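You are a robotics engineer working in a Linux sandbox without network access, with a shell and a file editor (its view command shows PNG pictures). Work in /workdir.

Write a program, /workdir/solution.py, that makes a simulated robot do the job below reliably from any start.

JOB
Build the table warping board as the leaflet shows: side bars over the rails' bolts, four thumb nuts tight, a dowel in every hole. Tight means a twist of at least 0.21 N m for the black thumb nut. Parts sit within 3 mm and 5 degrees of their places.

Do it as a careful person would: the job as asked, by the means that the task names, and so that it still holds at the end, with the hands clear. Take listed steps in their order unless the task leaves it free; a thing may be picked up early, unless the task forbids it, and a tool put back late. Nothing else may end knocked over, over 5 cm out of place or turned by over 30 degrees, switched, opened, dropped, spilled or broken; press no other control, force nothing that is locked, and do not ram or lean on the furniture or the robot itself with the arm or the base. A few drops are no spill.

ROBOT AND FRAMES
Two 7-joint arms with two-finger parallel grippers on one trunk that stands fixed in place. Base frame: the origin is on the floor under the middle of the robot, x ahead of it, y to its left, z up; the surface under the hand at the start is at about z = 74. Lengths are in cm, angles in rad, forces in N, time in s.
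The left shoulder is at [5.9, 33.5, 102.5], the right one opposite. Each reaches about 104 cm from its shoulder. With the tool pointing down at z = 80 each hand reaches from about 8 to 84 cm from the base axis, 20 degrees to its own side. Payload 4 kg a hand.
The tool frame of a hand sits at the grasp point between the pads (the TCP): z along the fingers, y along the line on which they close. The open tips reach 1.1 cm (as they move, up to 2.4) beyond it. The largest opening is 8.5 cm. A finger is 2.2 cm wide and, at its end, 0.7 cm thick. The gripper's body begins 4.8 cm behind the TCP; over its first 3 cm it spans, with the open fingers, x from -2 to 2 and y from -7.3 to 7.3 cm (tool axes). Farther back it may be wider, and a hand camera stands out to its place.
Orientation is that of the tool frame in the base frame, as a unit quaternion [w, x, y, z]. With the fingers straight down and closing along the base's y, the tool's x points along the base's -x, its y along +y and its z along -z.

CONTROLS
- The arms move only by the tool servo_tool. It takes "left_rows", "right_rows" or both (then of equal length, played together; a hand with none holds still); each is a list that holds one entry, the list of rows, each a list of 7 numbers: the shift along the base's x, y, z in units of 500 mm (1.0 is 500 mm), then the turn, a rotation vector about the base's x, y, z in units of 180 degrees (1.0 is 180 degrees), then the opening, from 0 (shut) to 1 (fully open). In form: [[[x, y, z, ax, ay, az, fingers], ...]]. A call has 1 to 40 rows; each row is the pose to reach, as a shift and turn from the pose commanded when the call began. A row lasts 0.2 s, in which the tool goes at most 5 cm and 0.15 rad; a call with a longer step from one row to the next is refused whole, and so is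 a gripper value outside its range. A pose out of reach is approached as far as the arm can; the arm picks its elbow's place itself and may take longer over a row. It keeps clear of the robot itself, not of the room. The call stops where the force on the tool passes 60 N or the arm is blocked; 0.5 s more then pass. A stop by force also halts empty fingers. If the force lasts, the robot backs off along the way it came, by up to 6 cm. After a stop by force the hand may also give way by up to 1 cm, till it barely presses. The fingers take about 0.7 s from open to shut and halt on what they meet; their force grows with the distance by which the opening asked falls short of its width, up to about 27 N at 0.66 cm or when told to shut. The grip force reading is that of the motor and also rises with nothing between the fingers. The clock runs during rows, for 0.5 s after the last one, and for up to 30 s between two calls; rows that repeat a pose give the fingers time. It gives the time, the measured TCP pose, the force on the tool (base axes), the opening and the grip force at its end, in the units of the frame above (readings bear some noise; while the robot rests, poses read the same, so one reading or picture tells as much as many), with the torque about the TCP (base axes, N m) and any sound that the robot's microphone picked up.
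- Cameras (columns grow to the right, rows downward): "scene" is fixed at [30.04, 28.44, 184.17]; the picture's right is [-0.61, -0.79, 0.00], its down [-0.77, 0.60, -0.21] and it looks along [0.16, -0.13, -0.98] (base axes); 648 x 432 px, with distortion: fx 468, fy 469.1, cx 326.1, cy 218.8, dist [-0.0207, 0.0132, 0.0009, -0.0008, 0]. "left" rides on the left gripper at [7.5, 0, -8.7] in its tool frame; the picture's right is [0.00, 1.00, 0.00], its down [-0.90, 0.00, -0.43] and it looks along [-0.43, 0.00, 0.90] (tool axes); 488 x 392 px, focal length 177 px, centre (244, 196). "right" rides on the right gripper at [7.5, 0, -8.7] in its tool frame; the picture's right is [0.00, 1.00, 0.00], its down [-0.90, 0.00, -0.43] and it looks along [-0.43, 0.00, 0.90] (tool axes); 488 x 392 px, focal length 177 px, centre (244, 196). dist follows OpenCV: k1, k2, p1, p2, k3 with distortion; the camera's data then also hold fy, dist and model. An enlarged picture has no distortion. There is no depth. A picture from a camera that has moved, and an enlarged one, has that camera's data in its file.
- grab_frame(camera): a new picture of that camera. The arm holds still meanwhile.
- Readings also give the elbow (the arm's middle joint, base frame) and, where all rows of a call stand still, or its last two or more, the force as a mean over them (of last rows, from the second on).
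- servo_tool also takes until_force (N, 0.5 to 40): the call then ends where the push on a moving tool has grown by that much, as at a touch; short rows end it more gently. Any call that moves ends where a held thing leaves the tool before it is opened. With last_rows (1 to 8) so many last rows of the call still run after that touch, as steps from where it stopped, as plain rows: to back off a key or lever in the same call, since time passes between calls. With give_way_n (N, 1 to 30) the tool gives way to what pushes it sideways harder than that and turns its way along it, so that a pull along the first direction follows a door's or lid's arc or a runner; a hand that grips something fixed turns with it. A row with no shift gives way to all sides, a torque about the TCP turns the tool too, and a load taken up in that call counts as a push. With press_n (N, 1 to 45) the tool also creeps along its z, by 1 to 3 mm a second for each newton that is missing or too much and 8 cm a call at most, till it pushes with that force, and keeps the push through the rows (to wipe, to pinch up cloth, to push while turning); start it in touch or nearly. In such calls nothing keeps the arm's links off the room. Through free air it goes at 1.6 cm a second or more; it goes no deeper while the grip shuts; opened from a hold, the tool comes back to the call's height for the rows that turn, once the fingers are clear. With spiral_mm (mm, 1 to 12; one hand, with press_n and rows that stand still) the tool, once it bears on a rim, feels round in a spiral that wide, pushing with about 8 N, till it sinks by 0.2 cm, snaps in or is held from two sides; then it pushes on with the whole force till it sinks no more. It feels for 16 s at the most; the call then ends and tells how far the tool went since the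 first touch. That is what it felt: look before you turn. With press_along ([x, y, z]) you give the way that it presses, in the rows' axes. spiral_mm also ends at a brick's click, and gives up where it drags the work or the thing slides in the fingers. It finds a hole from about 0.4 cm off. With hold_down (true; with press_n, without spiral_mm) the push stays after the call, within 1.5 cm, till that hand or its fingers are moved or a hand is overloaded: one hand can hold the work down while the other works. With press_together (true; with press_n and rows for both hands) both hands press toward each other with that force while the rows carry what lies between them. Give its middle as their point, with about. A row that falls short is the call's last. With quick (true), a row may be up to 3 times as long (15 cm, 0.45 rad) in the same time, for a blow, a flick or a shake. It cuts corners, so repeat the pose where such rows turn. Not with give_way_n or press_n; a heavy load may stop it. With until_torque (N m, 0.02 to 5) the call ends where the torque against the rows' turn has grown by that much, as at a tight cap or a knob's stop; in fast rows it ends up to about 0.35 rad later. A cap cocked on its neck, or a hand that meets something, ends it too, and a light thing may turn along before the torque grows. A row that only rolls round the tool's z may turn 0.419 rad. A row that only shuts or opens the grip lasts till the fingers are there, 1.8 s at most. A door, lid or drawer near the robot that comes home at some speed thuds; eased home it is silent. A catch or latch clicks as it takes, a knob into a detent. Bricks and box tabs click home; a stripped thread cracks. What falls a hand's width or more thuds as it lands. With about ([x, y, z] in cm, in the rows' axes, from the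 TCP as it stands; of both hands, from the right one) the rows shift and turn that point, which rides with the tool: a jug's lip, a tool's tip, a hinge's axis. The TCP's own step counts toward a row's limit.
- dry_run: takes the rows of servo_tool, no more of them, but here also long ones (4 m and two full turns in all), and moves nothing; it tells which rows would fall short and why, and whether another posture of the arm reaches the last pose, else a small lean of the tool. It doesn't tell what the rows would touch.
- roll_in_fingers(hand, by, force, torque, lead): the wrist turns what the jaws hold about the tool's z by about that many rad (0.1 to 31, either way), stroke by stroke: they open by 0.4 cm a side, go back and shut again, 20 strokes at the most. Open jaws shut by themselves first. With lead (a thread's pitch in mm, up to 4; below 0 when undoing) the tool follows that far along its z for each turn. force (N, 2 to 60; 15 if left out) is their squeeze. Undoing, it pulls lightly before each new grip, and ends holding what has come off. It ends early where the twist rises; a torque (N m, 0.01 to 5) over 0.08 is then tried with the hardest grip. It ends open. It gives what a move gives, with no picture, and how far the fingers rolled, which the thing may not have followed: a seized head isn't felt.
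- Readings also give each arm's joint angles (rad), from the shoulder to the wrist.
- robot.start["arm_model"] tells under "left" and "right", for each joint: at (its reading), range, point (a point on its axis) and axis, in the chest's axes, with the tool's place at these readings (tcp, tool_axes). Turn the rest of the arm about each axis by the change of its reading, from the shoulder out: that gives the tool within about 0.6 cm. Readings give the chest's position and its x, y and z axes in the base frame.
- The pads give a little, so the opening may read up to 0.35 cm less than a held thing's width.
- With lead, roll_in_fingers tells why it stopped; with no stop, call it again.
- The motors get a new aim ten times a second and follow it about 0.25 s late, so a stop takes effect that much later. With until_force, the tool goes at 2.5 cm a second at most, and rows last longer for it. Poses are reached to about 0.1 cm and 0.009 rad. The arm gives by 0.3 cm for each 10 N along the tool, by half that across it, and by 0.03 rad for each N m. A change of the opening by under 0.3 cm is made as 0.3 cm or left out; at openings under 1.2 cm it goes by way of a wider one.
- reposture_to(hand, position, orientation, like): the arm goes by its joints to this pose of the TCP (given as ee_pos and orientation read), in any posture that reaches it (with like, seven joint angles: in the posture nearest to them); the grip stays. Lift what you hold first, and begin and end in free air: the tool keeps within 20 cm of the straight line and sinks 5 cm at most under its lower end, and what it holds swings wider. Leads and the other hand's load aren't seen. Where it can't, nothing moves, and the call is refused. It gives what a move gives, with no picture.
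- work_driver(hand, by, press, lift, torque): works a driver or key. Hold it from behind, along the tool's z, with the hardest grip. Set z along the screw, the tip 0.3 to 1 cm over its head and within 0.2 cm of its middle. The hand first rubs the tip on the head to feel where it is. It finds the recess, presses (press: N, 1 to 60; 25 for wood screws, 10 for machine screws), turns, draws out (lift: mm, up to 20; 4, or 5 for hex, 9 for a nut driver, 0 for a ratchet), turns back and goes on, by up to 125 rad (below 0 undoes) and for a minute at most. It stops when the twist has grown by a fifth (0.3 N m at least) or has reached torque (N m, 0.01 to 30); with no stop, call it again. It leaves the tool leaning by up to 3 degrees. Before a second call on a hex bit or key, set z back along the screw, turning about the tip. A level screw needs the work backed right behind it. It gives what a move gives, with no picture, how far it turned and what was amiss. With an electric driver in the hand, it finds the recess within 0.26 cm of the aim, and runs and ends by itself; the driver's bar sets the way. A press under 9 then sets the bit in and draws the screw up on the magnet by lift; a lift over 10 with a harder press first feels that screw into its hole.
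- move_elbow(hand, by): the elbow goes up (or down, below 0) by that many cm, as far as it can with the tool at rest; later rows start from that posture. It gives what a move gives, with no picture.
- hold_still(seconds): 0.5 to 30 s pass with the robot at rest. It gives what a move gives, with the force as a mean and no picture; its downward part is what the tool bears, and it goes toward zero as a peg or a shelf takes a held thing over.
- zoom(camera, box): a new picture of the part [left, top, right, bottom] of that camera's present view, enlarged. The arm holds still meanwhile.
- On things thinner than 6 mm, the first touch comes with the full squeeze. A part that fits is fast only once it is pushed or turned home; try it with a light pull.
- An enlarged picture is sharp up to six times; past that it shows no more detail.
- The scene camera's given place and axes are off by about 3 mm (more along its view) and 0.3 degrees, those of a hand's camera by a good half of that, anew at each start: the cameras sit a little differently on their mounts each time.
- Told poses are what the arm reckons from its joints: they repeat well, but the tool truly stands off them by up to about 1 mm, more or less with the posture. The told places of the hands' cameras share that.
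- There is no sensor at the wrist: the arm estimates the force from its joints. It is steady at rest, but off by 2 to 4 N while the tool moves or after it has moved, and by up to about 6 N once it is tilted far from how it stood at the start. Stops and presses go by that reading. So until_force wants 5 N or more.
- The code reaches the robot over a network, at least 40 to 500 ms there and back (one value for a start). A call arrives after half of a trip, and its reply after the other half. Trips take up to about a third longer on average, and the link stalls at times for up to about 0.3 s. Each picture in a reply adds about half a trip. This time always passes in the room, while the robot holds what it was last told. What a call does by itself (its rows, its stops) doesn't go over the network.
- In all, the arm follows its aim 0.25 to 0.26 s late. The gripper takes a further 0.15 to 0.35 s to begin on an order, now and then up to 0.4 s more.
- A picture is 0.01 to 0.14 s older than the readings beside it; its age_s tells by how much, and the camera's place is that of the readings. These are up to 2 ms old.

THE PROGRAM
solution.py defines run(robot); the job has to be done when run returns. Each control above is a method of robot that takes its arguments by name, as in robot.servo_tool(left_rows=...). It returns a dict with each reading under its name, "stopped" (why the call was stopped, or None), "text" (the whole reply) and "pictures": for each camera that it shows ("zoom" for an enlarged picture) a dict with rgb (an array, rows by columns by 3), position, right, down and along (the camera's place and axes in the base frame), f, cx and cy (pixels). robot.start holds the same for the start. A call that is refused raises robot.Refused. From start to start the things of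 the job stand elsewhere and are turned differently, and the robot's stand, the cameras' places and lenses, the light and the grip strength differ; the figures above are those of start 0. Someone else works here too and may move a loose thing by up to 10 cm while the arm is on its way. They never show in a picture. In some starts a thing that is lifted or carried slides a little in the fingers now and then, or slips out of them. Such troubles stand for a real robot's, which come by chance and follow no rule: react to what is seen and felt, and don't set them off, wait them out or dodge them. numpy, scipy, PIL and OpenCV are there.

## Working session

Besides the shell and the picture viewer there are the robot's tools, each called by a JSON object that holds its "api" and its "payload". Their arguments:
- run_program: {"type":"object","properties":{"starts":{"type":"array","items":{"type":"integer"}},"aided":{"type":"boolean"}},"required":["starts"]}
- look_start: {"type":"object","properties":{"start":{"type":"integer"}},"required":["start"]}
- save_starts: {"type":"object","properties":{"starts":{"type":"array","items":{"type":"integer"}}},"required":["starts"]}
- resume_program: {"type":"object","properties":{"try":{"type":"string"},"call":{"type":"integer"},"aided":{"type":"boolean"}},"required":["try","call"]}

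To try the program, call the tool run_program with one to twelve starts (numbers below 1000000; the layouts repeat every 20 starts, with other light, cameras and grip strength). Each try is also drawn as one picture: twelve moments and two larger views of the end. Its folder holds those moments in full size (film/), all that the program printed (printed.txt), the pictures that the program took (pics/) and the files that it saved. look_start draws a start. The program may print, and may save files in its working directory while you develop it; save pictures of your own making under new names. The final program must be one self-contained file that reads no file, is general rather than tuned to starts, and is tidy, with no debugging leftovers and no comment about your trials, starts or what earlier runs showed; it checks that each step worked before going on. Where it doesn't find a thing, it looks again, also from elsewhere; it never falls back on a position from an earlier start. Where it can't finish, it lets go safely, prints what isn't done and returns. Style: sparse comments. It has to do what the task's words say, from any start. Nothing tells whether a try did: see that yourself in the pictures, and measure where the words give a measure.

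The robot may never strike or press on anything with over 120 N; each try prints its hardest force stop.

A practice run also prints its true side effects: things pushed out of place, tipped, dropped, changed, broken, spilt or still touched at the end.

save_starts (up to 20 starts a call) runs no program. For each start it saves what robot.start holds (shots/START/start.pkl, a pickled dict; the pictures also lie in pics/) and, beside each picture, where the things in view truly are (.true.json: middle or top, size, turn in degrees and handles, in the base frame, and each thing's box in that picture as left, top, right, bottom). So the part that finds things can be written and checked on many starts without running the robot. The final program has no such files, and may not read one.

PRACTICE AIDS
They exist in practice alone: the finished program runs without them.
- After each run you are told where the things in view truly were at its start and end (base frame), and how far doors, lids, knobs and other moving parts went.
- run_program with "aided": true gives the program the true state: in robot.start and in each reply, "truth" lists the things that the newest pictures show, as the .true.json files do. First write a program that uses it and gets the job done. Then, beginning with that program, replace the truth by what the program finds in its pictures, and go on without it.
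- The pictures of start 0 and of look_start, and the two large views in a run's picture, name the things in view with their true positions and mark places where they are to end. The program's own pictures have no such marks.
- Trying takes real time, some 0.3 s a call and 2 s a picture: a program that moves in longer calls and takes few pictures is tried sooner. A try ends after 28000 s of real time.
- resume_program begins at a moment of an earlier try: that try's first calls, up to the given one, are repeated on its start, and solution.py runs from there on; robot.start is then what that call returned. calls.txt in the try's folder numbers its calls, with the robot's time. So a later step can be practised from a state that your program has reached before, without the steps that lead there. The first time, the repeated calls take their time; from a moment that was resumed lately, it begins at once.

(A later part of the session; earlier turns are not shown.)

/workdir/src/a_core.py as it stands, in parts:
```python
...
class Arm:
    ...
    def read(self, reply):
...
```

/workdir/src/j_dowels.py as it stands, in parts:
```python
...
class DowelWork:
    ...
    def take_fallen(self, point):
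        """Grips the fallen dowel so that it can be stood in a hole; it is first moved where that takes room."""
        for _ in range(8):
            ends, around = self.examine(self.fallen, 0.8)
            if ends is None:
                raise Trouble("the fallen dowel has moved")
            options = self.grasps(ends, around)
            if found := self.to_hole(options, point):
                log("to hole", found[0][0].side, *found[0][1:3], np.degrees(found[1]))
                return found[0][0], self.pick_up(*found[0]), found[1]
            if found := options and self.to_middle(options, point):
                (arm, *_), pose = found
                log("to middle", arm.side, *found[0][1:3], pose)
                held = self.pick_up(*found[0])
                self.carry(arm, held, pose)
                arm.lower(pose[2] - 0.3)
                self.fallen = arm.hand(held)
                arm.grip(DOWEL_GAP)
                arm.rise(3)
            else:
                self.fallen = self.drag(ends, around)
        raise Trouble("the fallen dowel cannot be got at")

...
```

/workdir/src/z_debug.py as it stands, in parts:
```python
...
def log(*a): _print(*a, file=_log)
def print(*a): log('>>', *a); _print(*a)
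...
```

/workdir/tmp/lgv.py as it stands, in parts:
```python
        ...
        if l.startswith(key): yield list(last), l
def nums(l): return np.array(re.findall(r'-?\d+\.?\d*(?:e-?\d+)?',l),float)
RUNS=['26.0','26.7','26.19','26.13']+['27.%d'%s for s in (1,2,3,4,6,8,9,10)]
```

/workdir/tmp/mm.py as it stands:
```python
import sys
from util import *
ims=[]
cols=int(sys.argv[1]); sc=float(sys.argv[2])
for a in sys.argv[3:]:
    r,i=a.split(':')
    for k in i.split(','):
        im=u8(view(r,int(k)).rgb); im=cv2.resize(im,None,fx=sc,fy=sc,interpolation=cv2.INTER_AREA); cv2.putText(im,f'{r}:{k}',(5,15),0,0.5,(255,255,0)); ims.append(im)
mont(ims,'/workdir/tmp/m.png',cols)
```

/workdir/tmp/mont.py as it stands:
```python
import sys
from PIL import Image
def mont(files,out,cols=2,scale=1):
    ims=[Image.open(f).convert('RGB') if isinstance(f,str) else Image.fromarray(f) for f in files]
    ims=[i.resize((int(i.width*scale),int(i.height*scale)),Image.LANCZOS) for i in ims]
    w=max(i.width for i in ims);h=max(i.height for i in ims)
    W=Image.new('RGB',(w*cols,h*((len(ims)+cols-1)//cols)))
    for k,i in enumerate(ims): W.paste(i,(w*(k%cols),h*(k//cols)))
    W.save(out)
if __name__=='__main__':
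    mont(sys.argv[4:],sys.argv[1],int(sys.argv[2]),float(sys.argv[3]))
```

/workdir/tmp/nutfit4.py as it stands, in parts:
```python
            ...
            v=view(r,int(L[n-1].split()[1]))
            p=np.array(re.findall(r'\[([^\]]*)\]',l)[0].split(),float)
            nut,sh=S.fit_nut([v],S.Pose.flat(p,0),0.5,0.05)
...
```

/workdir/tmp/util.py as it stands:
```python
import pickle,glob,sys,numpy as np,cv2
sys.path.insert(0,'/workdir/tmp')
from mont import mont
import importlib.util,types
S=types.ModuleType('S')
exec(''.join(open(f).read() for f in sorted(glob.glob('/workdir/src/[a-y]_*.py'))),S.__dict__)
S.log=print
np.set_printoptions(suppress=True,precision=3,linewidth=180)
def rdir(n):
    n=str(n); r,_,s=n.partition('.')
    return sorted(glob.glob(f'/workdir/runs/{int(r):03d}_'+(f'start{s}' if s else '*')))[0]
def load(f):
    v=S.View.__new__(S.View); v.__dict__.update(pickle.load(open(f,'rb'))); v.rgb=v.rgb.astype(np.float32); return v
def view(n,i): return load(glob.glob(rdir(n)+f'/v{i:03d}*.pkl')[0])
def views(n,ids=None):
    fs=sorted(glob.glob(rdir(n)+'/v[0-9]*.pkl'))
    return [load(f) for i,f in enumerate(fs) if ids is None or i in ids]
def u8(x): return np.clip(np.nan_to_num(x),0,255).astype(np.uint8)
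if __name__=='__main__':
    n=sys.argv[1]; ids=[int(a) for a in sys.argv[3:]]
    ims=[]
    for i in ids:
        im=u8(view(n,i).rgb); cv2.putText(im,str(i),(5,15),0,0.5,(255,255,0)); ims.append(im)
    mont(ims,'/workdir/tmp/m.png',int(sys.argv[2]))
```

```bash
cd /workdir && for r in 024_start0 024_start5 026_start13 027_start1 027_start2 027_start3 027_start4 027_start6 027_start9 027_start10; do echo $r; grep -v '^  \[' runs/$r/log.txt | awk '/^dowel|DOWEL|in rack/{f=1} f' | grep -i "in hand\|TROUBLE" | head -40 | awk '{print "   " $0}' | cut -c1-110; done | head -150
```

```text
024_start0
024_start5
   in hand [ 0.01 -0.02  0.03] [-0.06 -0.05 11.03] [1.   0.85 1.  ]
   in hand [-0.   -0.03  0.02] [-0.06 -0.1  11.02] [1.   0.87 1.  ]
   in hand [ 0.04 -0.04  0.03] [-0.01 -0.1  11.03] [1.   0.78 1.  ]
   in hand [0.03 0.02 0.  ] [-0.03 -0.01 11.  ] [1.   0.82 1.  ]
   in hand [ 0.02 -0.   -0.07] [ 0.07 -0.03 10.93] [1.   0.87 1.  ]
   in hand [ 0.02 -0.01 -0.07] [ 0.05 -0.04 10.93] [0.99 0.77 1.  ]
   in hand [-0.   -0.01 -0.06] [ 0.02 -0.05 10.94] [1.  0.8 1. ]
   in hand [ 0.03 -0.02  0.01] [-0.02 -0.03 11.01] [1.  0.9 1. ]
   in hand [ 0.01  0.02 -0.02] [-0.04  0.03 10.98] [0.96 0.88 1.  ]
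   in hand [ 0.09 -0.   -0.01] [ 0.02 -0.05 10.99] [0.96 0.85 1.  ]
   in hand [0.05 0.02 0.  ] [-0.02 -0.   11.  ] [0.97 0.83 1.  ]
   in hand [ 0.04  0.02 -0.02] [-0.03  0.04 10.98] [0.97 0.89 1.  ]
026_start13
   in hand [-0.03 -0.01  0.19] [-0.1  -0.01 11.19] [0.98 0.89 0.96]
   in hand [-0.02 -0.02  0.01] [ 0.02  0.01 11.01] [0.96 0.9  1.  ]
   in hand [ 0.05  0.01 -0.04] [ 0.02  0.06 10.96] [0.99 0.74 1.  ]
   in hand [ 0.03 -0.01 -0.09] [ 0.07  0.04 10.91] [1.   0.53 1.  ]
   in hand [-0.04 -0.04  0.1 ] [-0.05 -0.04 11.1 ] [1.   0.77 0.99]
   in hand [-0.03 -0.02  0.11] [-0.07 -0.03 11.11] [0.99 0.84 1.  ]
   TROUBLE the load is not in the fingers
   in hand [-0.06 -0.02  0.15] [-0.11  0.01 11.15] [1.   0.94 0.98]
   in hand [ 0.   -0.    0.02] [ 0.03 -0.03 11.02] [0.95 0.98 0.99]
   TROUBLE the load is not in the fingers
   TROUBLE the dowel has moved
   TROUBLE the dowel has moved
   TROUBLE the dowel has moved
   TROUBLE the dowel has moved
   TROUBLE the dowel has moved
027_start1
   in hand [0.04 0.02 0.02] [-0.04  0.07 11.02] [0.95 0.63 1.  ]
   in hand [-0.05  0.02  0.02] [-0.09  0.03 11.02] [0.96 0.64 1.  ]
   in hand [-0.01  0.    0.09] [-0.12  0.03 11.09] [0.98 0.68 1.  ]
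   in hand [0.   0.03 0.04] [-0.04 -0.01 11.04] [0.99 0.61 0.93]
   in hand [ 0.01 -0.04  0.01] [-0.06 -0.03 11.01] [0.98 0.96 1.  ]
   DROP Trouble('the dowel has moved')
   in hand [ 0.86  0.05 -0.01] [-0.04  0.01 10.95] [0.99 0.83 0.98]
   in hand [0.04 0.   0.05] [-0.07  0.06 11.05] [0.96 0.72 1.  ]
027_start2
   in hand [ 0.07 -0.02 -0.14] [ 0.16 -0.03 10.86] [0.98 0.95 1.  ]
   in hand [ 0.02  0.01 -0.09] [ 0.07 -0.04 10.91] [0.98 0.91 1.  ]
   in hand [ 0.03 -0.   -0.16] [ 0.08 -0.01 10.84] [0.96 0.86 1.  ]
   in hand [-0.04  0.02  0.01] [ 0.01 -0.   11.01] [0.99 0.78 1.  ]
   in hand [ 0.03 -0.02 -0.13] [ 0.09 -0.04 10.87] [1. 1. 1.]
   in hand [ 0.07 -0.04 -0.16] [ 0.18 -0.05 10.84] [1. 1. 1.]
   in hand [ 0.05  0.01 -0.22] [ 0.2  -0.03 10.78] [1. 1. 1.]
027_start3
   in hand [-0.09  0.01  0.12] [-0.15 -0.02 11.12] [0.98 0.97 1.  ]
   in hand [-0.09 -0.02 -0.04] [-0.05  0.03 10.96] [0.95 0.95 1.  ]
   in hand [ 0.01  0.01 -0.04] [ 0.03  0.01 10.96] [0.97 0.87 1.  ]
   DROP Trouble('the dowel has moved')
   in hand [0.02 0.02 0.13] [-0.07 -0.05 11.13] [0.99 0.73 1.  ]
   in hand [-0.04  0.   -0.21] [ 0.11  0.07 10.79] [0.99 1.   1.  ]
   in hand [ 0.02 -0.03 -0.13] [ 0.16 -0.01 10.87] [1. 1. 1.]
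   in hand [-0.03  0.02  0.12] [-0.1   0.04 11.12] [0.98 0.8  1.  ]
   in hand [ 0.32 -0.02  0.28] [ 0.16  0.   11.28] [0.97 0.83 1.  ]
027_start4
   in hand [-0.09  0.01 -0.07] [ 0.   -0.09 10.93] [0.95 0.94 1.  ]
   in hand [ 0.09  0.03 -0.35] [ 0.29 -0.09 10.64] [0.95 0.9  1.  ]
   in hand [-0.02 -0.02  0.01] [-0.03 -0.06 11.01] [0.98 0.71 1.  ]
   in hand [-0.02  0.02  0.07] [-0.03  0.   11.07] [1.   0.87 1.  ]
   in hand [-0.07  0.01  0.1 ] [-0.1  -0.02 11.1 ] [0.96 0.71 1.  ]
   in hand [ 0.03  0.   -0.16] [ 0.09  0.   10.84] [0.96 0.64 1.  ]
027_start6
   in hand [-0.   -0.    0.12] [-0.06  0.02 11.12] [0.98 0.83 1.  ]
   in hand [-0.04 -0.01  0.11] [-0.09 -0.02 11.11] [0.97 0.85 1.  ]
   DROP Trouble('the dowel has moved')
   DROP Trouble('the dowel has moved')
   DROP Trouble('the dowel has moved')
   DROP Trouble('the dowel has moved')
   DROP Trouble('the dowel has moved')
   DROP Trouble('the dowel has moved')
   DROP Trouble('the dowel has moved')
   DROP Trouble('the dowel has moved')
   DROP Trouble('the dowel has moved')
   DROP Trouble('the dowel has moved')
027_start9
   in hand [-0.02  0.03 -0.03] [-0.03 -0.04 10.97] [0.97 0.82 1.  ]
   in hand [0.02 0.02 0.02] [ 0.    0.03 11.02] [0.97 0.82 1.  ]
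   in hand [ 0.04  0.05 -0.02] [-0.03  0.05 10.98] [0.95 0.83 1.  ]
   in hand [-0.   -0.01  0.1 ] [-0.02  0.02 11.1 ] [1.   0.78 1.  ]
   in hand [-0.28  0.01 -0.25] [ 0.23 -0.02 10.74] [0.93 0.68 1.  ]
   in hand [ 0.44  0.   -0.33] [ 0.33  0.04 10.67] [0.93 0.71 1.  ]
   in hand [ 0.04 -0.01 -0.39] [ 0.27  0.02 10.6 ] [0.9  0.62 1.  ]
027_start10
   in hand [-0.01 -0.02  0.07] [-0.01  0.04 11.07] [0.96 0.91 0.93]
   in hand [-0.06  0.02  0.03] [-0.03  0.01 11.03] [0.96 0.95 1.  ]
   in hand [ 0.07  0.02 -0.02] [ 0.08  0.03 10.98] [0.99 0.79 1.  ]
   in hand [-0.01  0.03 -0.08] [ 0.06  0.03 10.92] [0.99 0.65 1.  ]
   in hand [ 0.01 -0.01  0.07] [ 0.    0.03 11.07] [0.99 0.72 0.99]
   in hand [-0.02 -0.    0.07] [-0.03  0.03 11.07] [1.   0.78 1.  ]
   in hand [-0.03  0.02 -0.04] [ 0.06  0.06 10.96] [0.88 0.99 1.  ]
   in hand [-0.02  0.   -0.05] [ 0.06  0.04 10.95] [0.96 0.86 0.99]
```

```bash
cd /workdir/tmp && python3 mm.py 4 1.0 28.15:111,112,120 28.11:105 && cd .. && for r in 028_start11 028_start15; do awk '/DOWEL/{f=1} f' runs/$r/log.txt | grep -v '^  \[' | grep -B1 "^in hand\|^in rack\|^stands\|^lies\|TROUBLE" | grep -v '^--' | paste -sd' ' | sed 's/  view/\nview/g' | cut -c1-170 | head -50; done; awk '/DOWEL/{f=1} f' runs/027_start1/log.txt | head -30 | cut -c1-150
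```

```text
view 126 in rack [0.22 0.01 0.02] [-0.13  0.29  0.03] [0.99 1.   1.  ] 
view 127 in hand [ 0.05 -0.    1.05] [ 0.05 -0.06  1.05] [0.58 1.   1.  ] 
view 128 in hand [ 0.03 -0.01 -0.16] [ 0.2  -0.01 -0.15] [0.43 0.69 1.  ] 
view 129 stands [0.19 0.02 0.25] [-0.27  0.02  0.25] [0.61 0.   0.  ] TROUBLE the dowel does not stand in its hole 
view 133 stands [ 0.02  0.   -0.27] [ 0.01 -0.02 -0.27] [0.23 0.   1.  ] 
view 197 in rack [-0.14 -0.05  0.03] [-0.41  0.18  0.03] [0.99 0.38 1.  ] 
view 198 in hand [-0.03 -0.03  1.01] [-0.01 -0.05  1.01] [0.67 1.   1.  ] 
view 199 in hand [ 1.4  -0.1   0.24] [-0.19  0.03  0.3 ] [0.13 0.   1.  ] TROUBLE the dowel cannot be made out in the fingers 
view 203 stands [-0.04  0.07 -0.18] [ 0.28 -0.01 -0.18] [0.12 0.   0.65] 
view 258 in rack [-0.01 -0.    0.03] [-0.39  0.42  0.05] [1. 1. 1.] 
view 259 in hand [0.2  0.   1.02] [ 0.1  -0.06  1.01] [0.61 1.   1.  ] 
view 260 in hand [1.08 0.   0.65] [-0.43  0.02  0.69] [0.06 0.5  1.  ] TROUBLE the dowel cannot be made out in the fingers 
view 264 stands [-0.05  0.03 -0.39] [-0.04 -0.05 -0.39] [0.19 0.   0.93] 
view 298 lies [ 0.09 -0.09  0.08] [ 0.08 -0.07  0.09] [0.97 1.   1.  ] 
view 299 in hand [ 1.26 -0.    2.86] [ 2.47 -0.07  0.24] [0.96 1.   1.  ] to hole left 2.8 [42.05 25.63 76.63  1.58  0.78  0.  ] 142.22172939850788 TROUBLE the left hand 
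view 306 stands [-0.05  0.04 -0.2 ] [-0.11  0.01 -0.2 ] [0.15 0.   0.82] 
view 319 lies [0.17 0.   0.1 ] [0.17 0.   0.1 ] [1. 1. 1.] 
view 320 in hand [ 0.07  0.03 -0.07] [ 0.04 -0.05 -0.04] [0.67 1.   1.  ] 
view 321 in hand [-0.05  0.1   0.06] [-0.03 -0.03  0.04] [0. 0. 1.] TROUBLE the dowel cannot be made out in the fingers 
view 325 stands [ 0.33  0.03 -0.1 ] [-0.18 -0.01 -0.09] [0.23 0.   1.  ] 
view 341 lies [ 0.32 -0.14  0.41] [ 0.25 -0.4   0.29] [1. 1. 0.] 
view 342 in hand [ 1.19 -0.03  0.93] [ 0.97 -0.05  1.04] [0.91 1.   0.  ] 
view 343 in hand [ 0.38 -0.3   0.68] [ 0.58 -0.01  0.58] [0.  0.  0.5] TROUBLE the dowel cannot be made out in the fingers 
view 347 stands [ 0.03  0.12 -0.3 ] [-0.37  0.26 -0.29] [0.17 0.08 0.75] to hole left 2.8 [49.47 31.28 76.51  1.23  0.78  0.  ] 211.0703131388216 TROUBLE the left hand di
view 363 stands [-0.06  0.06 -0.3 ] [-0.11  0.01 -0.3 ] [0.16 0.   0.98] 
view 376 lies [-0.05  0.07 -0.05] [-0.06  0.07 -0.03] [1. 1. 1.] 
view 377 in hand [-0.03 -0.    0.08] [ 0.08 -0.05 -0.04] [0.74 1.   1.  ] 
view 378 in hand [ 0.35  0.27 -0.42] [-0.04  0.1  -0.02] [0.   0.39 1.  ] TROUBLE the dowel cannot be made out in the fingers 
view 382 stands [-0.08  0.01 -0.28] [-0.1  -0.02 -0.28] [0.18 0.   0.75] 
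view 395 lies [ 0.11 -0.01  0.04] [ 0.13 -0.01  0.03] [0.93 1.   1.  ] 
view 396 in hand [-0.07  0.08  2.42] [ 1.68 -0.03  0.94] [0.91 1.   0.61] 
view 397 in hand [0.19 0.   0.78] [0.72 0.03 0.43] [0.   0.11 1.  ] TROUBLE the dowel cannot be made out in the fingers 
view 406 stands [ 0.01  0.02 -0.13] [-0.05 -0.06 -0.13] [0.   0.   0.98] 
view 419 lies [ 0.08 -0.01 -0.08] [ 0.08  0.   -0.05] [1. 1. 1.] 
view 420 in hand [-0.18  0.    1.73] [ 1.14 -0.04  0.58] [0.89 1.   0.78] 
view 421 in hand [-0.   -0.21 -2.09] [-1.   -0.02 -1.26] [0.03 0.   0.04] TROUBLE the dowel cannot be made out in the fingers

view 111 in rack [-0.    0.15  0.04] [-0.34  0.45  0.05] [0.42 1.   1.  ] 
view 112 in hand [ 0.17 -0.02  0.86] [0.11 0.04 0.86] [0.28 1.   1.  ] TROUBLE the dowel cannot be made out in the fingers 
view 116 stands [0.12 0.02 0.63] [ 0.02 -0.02  0.63] [0. 0. 0.] 
view 120 in rack [0.12 0.02 0.04] [-0.16  0.27  0.05] [0.33 1.   1.  ] TROUBLE the dowel has moved 
view 124 stands [ 0.2  -0.07  0.62] [0.   0.03 0.62] [0. 0. 0.] 
view 128 in rack [0.06 0.02 0.04] [-0.22  0.27  0.05] [1. 1. 1.] 
view 129 in hand [ 0.16 -0.04  0.83] [0.14 0.04 0.83] [0.4 1.  1. ] 
view 130 in hand [-0.04  0.02  0.05] [ 0.29 -0.03  0.06] [0.28 0.11 1.  ] TROUBLE the dowel cannot be made out in the fingers 
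view 134 stands [0.09 0.11 0.67] [0.06 0.02 0.67] [0.01 0.   0.  ] 
view 183 in rack [ 0.1  -0.09  0.05] [-0.21  0.21  0.05] [0.67 1.   1.  ] 
view 184 in hand [ 0.09 -0.03  0.94] [0.27 0.03 0.95] [0.21 1.   0.55] TROUBLE the dowel cannot be made out in the fingers 
view 188 stands [ 0.13 -0.09  0.91] [ 0.1  -0.07  0.91] [0.02 0.   0.02] 
view 255 in rack [ 0.01 -0.02  0.04] [-0.26  0.27  0.05] [0.25 1.   1.  ] TROUBLE the dowel has moved 
view 259 stands [0.06 0.06 0.74] [ 0.04 -0.02  0.74] [0.03 0.   0.  ] 
view 308 in rack [ 0.   -0.05  0.05] [-0.26  0.22  0.05] [0.81 1.   1.  ] 
view 309 in hand [ 0.14 -0.03  0.66] [-0.03  0.05  0.66] [0.17 1.   1.  ] TROUBLE the dowel cannot be made out in the fingers 
view 313 stands [0.09 0.04 0.66] [ 0.07 -0.03  0.66] [0.03 0.   0.  ] 
view 362 in rack [0.02 0.02 0.04] [-0.28  0.31  0.05] [0.34 1.   1.  ] TROUBLE the dowel has moved 
view 366 stands [ 0.06 -0.02  0.96] [ 0.02 -0.02  0.96] [0.02 0.   0.  ] 
view 427 in rack [ 0.26 -0.22 -0.02] [-0.33  0.5   0.02] [0.75 1.   0.  ] TROUBLE the dowel has moved 
view 431 stands [0.11 0.05 0.69] [ 0.08 -0.03  0.69] [0. 0. 0.] 
view 483 in rack [-0.04 -0.09  0.04] [-0.3   0.25  0.05] [0.75 1.   1.  ] 
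view 484 in hand [ 0.29 -0.06  0.43] [0.06 0.05 0.42] [0.27 1.   1.  ] TROUBLE the dowel cannot be made out in the fingers 
view 488 stands [0.12 0.08 0.77] [ 0.09 -0.03  0.77] [0.03 0.   0.  ] 
view 546 in rack [0.08 0.   0.05] [-0.17  0.29  0.05] [0.5 1.  1. ] 
view 547 in hand [ 0.18 -0.01  0.67] [0.26 0.02 0.68] [0.54 1.   1.  ] 
view 548 in hand [-0.04  0.04  0.05] [ 0.14 -0.01  0.06] [0.19 0.   0.9 ] TROUBLE the dowel cannot be made out in the fingers
DOWEL ('head', 0) right [ 48.53 -15.77  85.8 ] [202.69   0.  ] 230.9940103115957
  [1488] r [ 48.48 -15.81  90.64] [202.8   0.   -0.2] F [-0.9 -2.3  0.5] M [0.38, -0.19, 0.0] w 2.77 j [ 0.4  0.5 -0.   1.7  0.   1.   0. ] 
  view 99
in rack [ 0.06 -0.01 -0.2 ] 0.525 [-0.   -0.01 -0.02] 0.05 0.83 0.75
  [1490] r [ 48.61 -15.75  88.82] [202.7   0.   -0.2] F [-1.2 -1.3  1.6] M [0.04, -0.28, 0.17] w 2.77 j [ 0.4  0.5 -0.   1.7  0.   0.9  0. ] 
  [1492] r [ 48.6  -15.75  85.2 ] [202.7   0.   -0.2] F [-0.6 -1.5  1. ] M [0.1, -0.22, -0.08] w 2.77 j [ 0.4  0.6 -0.   1.7  0.   0.8  0. ] 
  [1494] r [ 48.61 -15.75  85.21] [202.7   0.   -0.2] F [-0.5 -1.6  1. ] M [0.1, -0.22, -0.08] w 1.2 j [ 0.4  0.6 -0.   1.7  0.   0.8  0. ] 
carry 19 [88.0, 88.0, 88.0, 89.3, 89.3, 89.3, 89.3, 89.3, 87.9, 87.9, 87.9, 87.9, 87.9, 87.9, 87.9, 87.9, 87.9, 87.9, 87.9]
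  [1495] r [ 48.57 -15.76  88.08] [202.7   0.   -0.2] F [ 1.5 -1.8  0.1] M [0.14, 0.08, -0.03] w 1.2 j [ 0.4  0.5 -0.   1.7  0.   0.9  0. ] 
  [1500] r [48.83 18.99 87.79] [231.1   0.    0. ] F [-0.3 -1.8  0. ] M [0.26, -0.24, 0.19] w 1.2 j [ 0.8  1.  -0.1  0.7  0.1  1.4 -0. ] 
  [1501] r [48.84 19.03 88.42] [230.9   0.   -0.1] F [-0.2 -1.2 -0.9] M [0.08, -0.09, 0.03] w 1.2 j [ 0.8  1.  -0.1  0.7  0.1  1.4 -0. ] 
  view 100
in hand [0.04 0.02 0.02] [-0.04  0.07 11.02] [0.95 0.63 1.  ]
hole [ 0.02 -0.07  0.  ] 1.0
  [1502] r [49.41 19.75 87.21] [231.    0.4   0.3] F [-0.9 -0.8 -0.1] M [0.06, -0.13, 0.09] w 1.2 j [ 0.9  1.1 -0.1  0.6  0.1  1.4 -0. ] 
settled 0 0.047
  [1505] r [49.44 19.83 85.03] [231.    0.4   0.2] F [-1.2 -1.2  0.9] M [-0.06, -0.19, 0.08] w 1.2 j [ 0.9  1.1 -0.1  0.7  0.1  1.4 -0. ] stopped in r
  [1506] r [49.44 19.8  85.03] [231.    0.4   0.2] F [-1.  -1.4  0.9] M [0.06, -0.28, 0.12] w 1.2 j [ 0.9  1.1 -0.1  0.7  0.1  1.4 -0. ] stopped in ro
dowel down -0.04223367429544855
  [1508] r [49.5  19.88 85.03] [230.9   0.6   0.1] F [-1.7 -2.6 10.4] M [0.03, -0.31, 0.26] w 1.2 j [ 0.9  1.1 -0.1  0.7  0.1  1.4 -0. ] 
pushed -0.04223367429544855
  [1510] r [49.47 19.85 85.04] [230.9   0.7   0.2] F [-1.2 -1.5  0.4] M [0.04, -0.25, 0.25] w 2.83 j [ 0.9  1.1 -0.1  0.7  0.1  1.4 -0. ] 
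  [1511] r [49.43 19.74 89.77] [230.9   0.7   0.2] F [ 0.3 -1.4  0.2] M [0.05, -0.01, 0.18] w 2.83 j [ 0.9  1.1 -0.1  0.6  0.1  1.5 -0. ] 
  view 101
stands [0.05 0.02 0.07] 0.039 0.85 1.0
STATE 407
DOWEL ('head', 1) right [ 44.09 -15.77  85.8 ] [205.05   0.  ] 228.2030275682813
  [1515] r [ 44.04 -15.76  90.72] [205.2  -0.3  -0.3] F [-0.4 -0.4  0.8] M [0.1, -0.1, 0.28] w 2.83 j [ 0.4  0.4 -0.   1.8  0.   0.9  0. ] 
  view 102
in rack [-0.08 -0.03 -0.2 ] 0.55 [-0.12 -0.02 -0.01] 0.041 0.79 0.78
```

View /workdir/tmp/m.png

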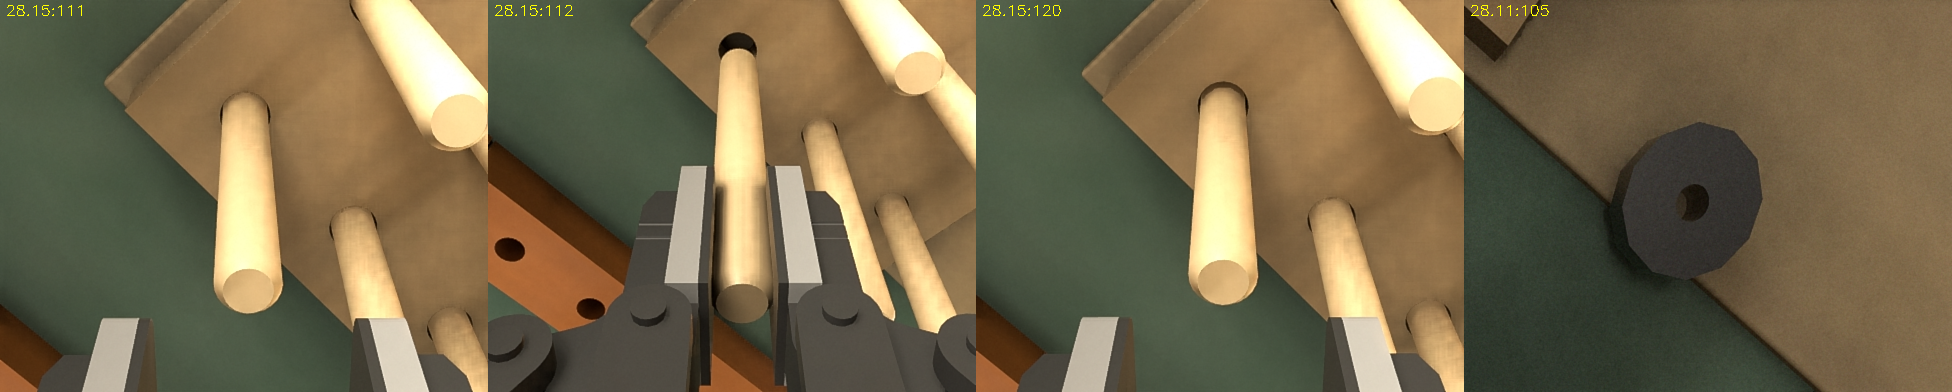

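```bash
cd /workdir && for r in runs/02[4-8]_*; do grep -H "^held" $r/log.txt; done | python3 -c "
import sys,re
for l in sys.stdin:
    v=[float(x) for x in re.findall(r'-?\d+\.\d*(?:e-?\d+)?',l.split('held')[1])]
    if max(abs(x) for x in v[1:4])>0.12 or v[4]>0.015 or v[0]<0.8: print(l.strip()[5:120])
"; echo; for r in runs/02[4-8]_*; do awk '/DOWEL|in rack/{exit} /^in hand/{print FILENAME, $0}' $r/log.txt; done | python3 -c "
import sys,re
n=0
for l in sys.stdin:
    v=[float(x) for x in re.findall(r'-?\d+\.\d*(?:e-?\d+)?',l.split('in hand')[1])]; n+=1
    if max(abs(x) for x in v[0:3])>0.12 or v[3]>0.06: print(l.strip()[5:120])
print(n)
"; grep -h "stopped: .*left\|left the tool" runs/02[4-8]_*/log.txt | cut -c1-300 | head -20
```

```text
024_start0/log.txt:held 0.9736842105263158 [-0.   -0.01 -0.25] 0.003651012045701533
024_start19/log.txt:held 0.9736842105263158 [ 0.04  0.03 -0.35] 0.002801874448676534
026_start19/log.txt:held 0.7936507936507936 [ 0.05  0.01 -0.06] 0.005564647787389422
026_start19/log.txt:held 0.7936507936507936 [ 0.05  0.01 -0.06] 0.006134249028692307
027_start4/log.txt:held 0.9259259259259259 [-0.16  0.1  -0.12] 0.004469578955441886
027_start4/log.txt:held 0.9259259259259259 [-0.13  0.1  -0.09] 0.0027069655650168688
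027_start9/log.txt:held 0.9615384615384616 [ 0.07 -0.01 -0.59] 0.0077800696504405015
028_start15/log.txt:held 0.9423076923076923 [ 0.02  0.   -0.34] 0.0065777650746065034

024_start19/log.txt in hand [ 0.32  0.03 -0.02] 0.013 0.77 1.0
024_start19/log.txt in hand [ 0.11  0.02 -0.15] 0.041 0.65 1.0
024_start5/log.txt in hand [-0.13 -0.05  0.04] 0.002 0.58 1.0
024_start5/log.txt in hand [ 0.12 -0.04 -0.15] 0.031 0.79 1.0
026_start0/log.txt in hand [-0.03  0.01  0.13] 0.045 0.94 [-1.98  0.04  3.83]
026_start0/log.txt in hand [-0.01  0.    0.17] 0.072 0.95 [-1.94  0.08  3.85]
026_start0/log.txt in hand [ 0.   -0.01  0.1 ] 0.066 0.95 [-1.99  0.09  3.83]
026_start13/log.txt in hand [-0.08 -0.    0.15] 0.096 1.0 [ 0.07 -0.68  1.92]
026_start19/log.txt in hand [ 0.11  0.   -0.15] 0.013 0.95 [-2.12 -0.14  3.57]
026_start19/log.txt in hand [ 0.3   0.02 -0.1 ] 0.032 1.0 [-0.97 -2.14  3.63]
026_start7/log.txt in hand [-0.11 -0.   -0.16] 0.025 0.94 [-1.9   0.3   3.58]
027_start1/log.txt in hand [-0.    0.   -0.06] 0.062 0.95 [-1.87  0.71  3.62]
027_start10/log.txt in hand [ 0.06  0.01 -0.19] 0.013 0.97 [ 1.92 -0.79  3.52]
027_start6/log.txt in hand [-0.4   0.02  0.32] 0.308 0.81 [-0.86  1.35  3.95]
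027_start6/log.txt in hand [ 0.17 -0.03 -0.26] 0.032 0.81 [0.09 0.31 2.14]
028_start11/log.txt in hand [ 0.12 -0.06 -0.11] 0.066 0.97 [-1.83  1.14  3.56]
028_start11/log.txt in hand [ 0.19 -0.05 -0.08] 0.006 0.97 [-2.2  -0.09  3.64]
028_start11/log.txt in hand [ 0.13 -0.06 -0.04] 0.019 0.98 [ 0.06 -2.16  3.64]
028_start15/log.txt in hand [-0.12  0.02  0.13] 0.023 1.0 [-1.39 -1.26  3.84]
028_start15/log.txt in hand [ 0.34  0.   -0.68] 0.325 0.76 [-0.19 -0.34  1.3 ]
028_start15/log.txt in hand [-0.36  0.01  1.17] 0.016 0.78 [-0.87 -1.4   4.87]
028_start16/log.txt in hand [-0.02  0.03 -0.06] 0.105 1.0 [-1.57  1.11  3.64]
028_start16/log.txt in hand [ 0.    0.03 -0.04] 0.109 1.0 [-1.58  1.15  3.68]
028_start16/log.txt in hand [-0.04  0.03 -0.03] 0.109 1.0 [-1.57  1.03  3.74]
028_start16/log.txt in hand [-0.02  0.03 -0.04] 0.109 1.0 [-1.55  1.12  3.75]
028_start16/log.txt in hand [-0.07  0.03 -0.03] 0.112 1.0 [-1.51  1.03  3.78]
028_start16/log.txt in hand [-0.02  0.03 -0.05] 0.111 0.98 [-1.52  0.98  3.77]
162
  [251] l [39.98 63.54 83.15] [177.1  -0.1   0. ] F [0.1 2.1 1. ] M [-0.18, 0.01, 0.08] w 0.0 j7 1.031 stopped in row 4 (left hand): the held thing left the tool; the commanded pose is now the measured one stopped in row 4 (left hand): the held thing left the tool; the commanded pose is now the meas
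  [201] l [35.39 49.31 83.08] [184.6   0.1  -0.1] F [ 0.4  0.2 -1.2] M [-0.03, -0.01, 0.06] w 2.39 j7 0.213 stopped in row 7 (left hand): the held thing left the tool; the commanded pose is now the measured one stopped in row 7 (left hand): the held thing left the tool; the commanded pose is now the
  [1558] l [40.36 26.45 88.03] [170.6  -0.2   0.1] F [ 0.   0.6 -1.9] M [0.01, -0.23, -0.06] w 0.0 j [-0.1  0.4 -0.3  2.1  0.2  0.8 -0.2] stopped in row 26 (left hand): the held thing left the tool; the commanded pose is now the measured one stopped in row 26 (left hand): the held thing left the too
  [1654] r [ 40.25 -17.68  87.95] [204.3  -0.1   0.3] F [-4.2  0.2 -3.6] M [0.11, -0.77, 0.03] w 0.0 j [ 0.6  0.4  0.2  2.  -0.1  0.8  0.1] stopped in row 4 (right hand): the held thing left the tool; the commanded pose is now the measured one stopped in row 4 (right hand): the held thing left the t
  [87] l [49.56 16.9  79.35] [85.5 -0.  -0.2] F [-0.1 -0.7 -0.6] M [0.1, 0.05, 0.05] w 0.0 j [ 0.   0.8 -0.5  1.8  0.5  0.7  0.8] stopped in row 3 (left hand): the held thing left the tool; the commanded pose is now the measured one stopped in row 3 (left hand): the held thing left the tool; the com
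  [109] l [54.93 19.47 79.22] [90.2 -0.1  0.2] F [-0.5 -0.5 -1.1] M [0.15, -0.2, 0.1] w 2.97 j [ 0.   0.8 -0.4  1.6  0.4  0.8  0.9] stopped in row 4 (left hand): the held thing left the tool; the commanded pose is now the measured one stopped in row 4 (left hand): the held thing left the tool; the c
  [168] l [39.01 33.3  81.81] [187.8   0.   -0.2] F [-1.  -0.1  1. ] M [0.07, -0.14, 0.11] w 0.0 j [ 0.1  0.4  0.1  2.2 -0.1  0.5 -0. ] stopped in row 9 (left hand): the held thing left the tool; the commanded pose is now the measured one stopped in row 9 (left hand): the held thing left the tool; t
  [103] l [53.99 23.06 79.31] [89.8  0.2 -0. ] F [1.1 0.8 1.8] M [-0.15, -0.01, -0.07] w 0.0 j [-0.3  1.  -1.   1.7  0.9  1.   0.6] stopped in row 1 (left hand): the held thing left the tool; the commanded pose is now the measured one stopped in row 1 (left hand): the held thing left the tool; the c
  [752] l [47.85  2.41 81.65] [149.1   0.1  -0.1] F [ 0.3 -1.1  0.3] M [0.02, -0.08, -0.07] w 0.0 j [ 0.6  0.7 -0.1  1.6  0.1  0.8 -0.2] stopped in row 1 (left hand): the held thing left the tool; the commanded pose is now the measured one stopped in row 1 (left hand): the held thing left the tool; 
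```

```bash
cd /workdir && cat > tmp/dd.py <<'EOF'
import re,glob,pickle,sys,numpy as np
from util import *
def num(l): return [float(x) for x in re.findall(r'-?\d+\.?\d*(?:e-?\d+)?',l)]
def data():
    out=[]
    for d in sorted(glob.glob('/workdir/runs/02[4678]_*'))+sorted(glob.glob('/workdir/runs/029_*')):
        r=int(d.split('/')[-1][:3]); run=f"{r}.{d.split('start')[1]}"
        L=open(d+'/log.txt').read().split('\n'); top=None; v=None; pitch=0; last=None; fromrack=False; prevline=''
        for l in L:
            if l.startswith('DOWEL'):
                m=re.findall(r'\[([^\]]*)\]',l); top=np.array(num(m[0])); pitch=np.radians(num(m[1])[1]); fromrack=True
            if l.startswith('to hole') or l.startswith('to middle'): fromrack=False
            if l.startswith('  view'): v=int(l.split()[1])
            if top is None: prevline=l; continue
            if l.startswith('in rack'): out.append(dict(kind='rack',run=run,v=v,top=top,line=l))
            if l.startswith('in hand') and fromrack: out.append(dict(kind='hand',run=run,v=v,pitch=pitch,line=l))
            if l.startswith('in hand') and not fromrack: out.append(dict(kind='hand2',run=run,v=v,line=l))
            if l.startswith('stands') and r<28: out.append(dict(kind='stands',run=run,v=v,pitch=pitch,line=l))
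            prevline=l
    return out
if __name__=='__main__':
    D=data()
    import collections
    print(collections.Counter((e['kind'],e['run']) for e in D))
    print(collections.Counter((e['kind'],round(e.get('pitch',0),2)) for e in D))
    for kind in ('hand','stands'):
        E=[e for e in D if e['kind']==kind]
        seen=collections.Counter(); ims=[]
        for e in E:
            seen[e['run']]+=1
            if seen[e['run']] in ((1,2) if kind=='hand' else (1,)):
                im=cv2.resize(u8(view(e['run'],e['v']).rgb),None,fx=.65,fy=.65,interpolation=cv2.INTER_AREA); cv2.putText(im,f"{e['run']}:{e['v']}",(5,15),0,0.5,(255,255,0)); ims.append(im)
        mont(ims,f'/workdir/tmp/m_{kind}.png',6)
EOF
cd tmp && python3 dd.py
```

```text
Counter({('rack', '26.13'): 15, ('rack', '24.5'): 12, ('hand', '24.5'): 12, ('stands', '24.5'): 12, ('rack', '27.1'): 12, ('rack', '27.10'): 12, ('rack', '27.2'): 12, ('rack', '27.3'): 12, ('rack', '27.4'): 12, ('rack', '27.6'): 12, ('rack', '27.9'): 12, ('hand2', '28.11'): 11, ('hand2', '28.12'): 10, ('rack', '28.15'): 10, ('hand', '26.13'): 8, ('stands', '26.13'): 8, ('hand', '27.10'): 8, ('stands', '27.10'): 8, ('hand', '27.3'): 8, ('stands', '27.3'): 8, ('hand', '28.15'): 8, ('hand', '27.1'): 7, ('stands', '27.1'): 7, ('hand', '27.2'): 7, ('stands', '27.2'): 7, ('hand', '27.9'): 7, ('hand', '27.4'): 6, ('stands', '27.4'): 6, ('stands', '27.9'): 6, ('hand', '28.11'): 6, ('hand', '28.12'): 4, ('rack', '28.11'): 3, ('hand', '27.6'): 2, ('stands', '27.6'): 2, ('rack', '28.12'): 2})
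Counter({('rack', 0): 126, ('hand', np.float64(0.0)): 73, ('stands', np.float64(0.0)): 55, ('hand2', 0): 21, ('hand', np.float64(0.15)): 8, ('stands', np.float64(0.15)): 7, ('hand', np.float64(0.3)): 2, ('stands', np.float64(0.3)): 2})
```

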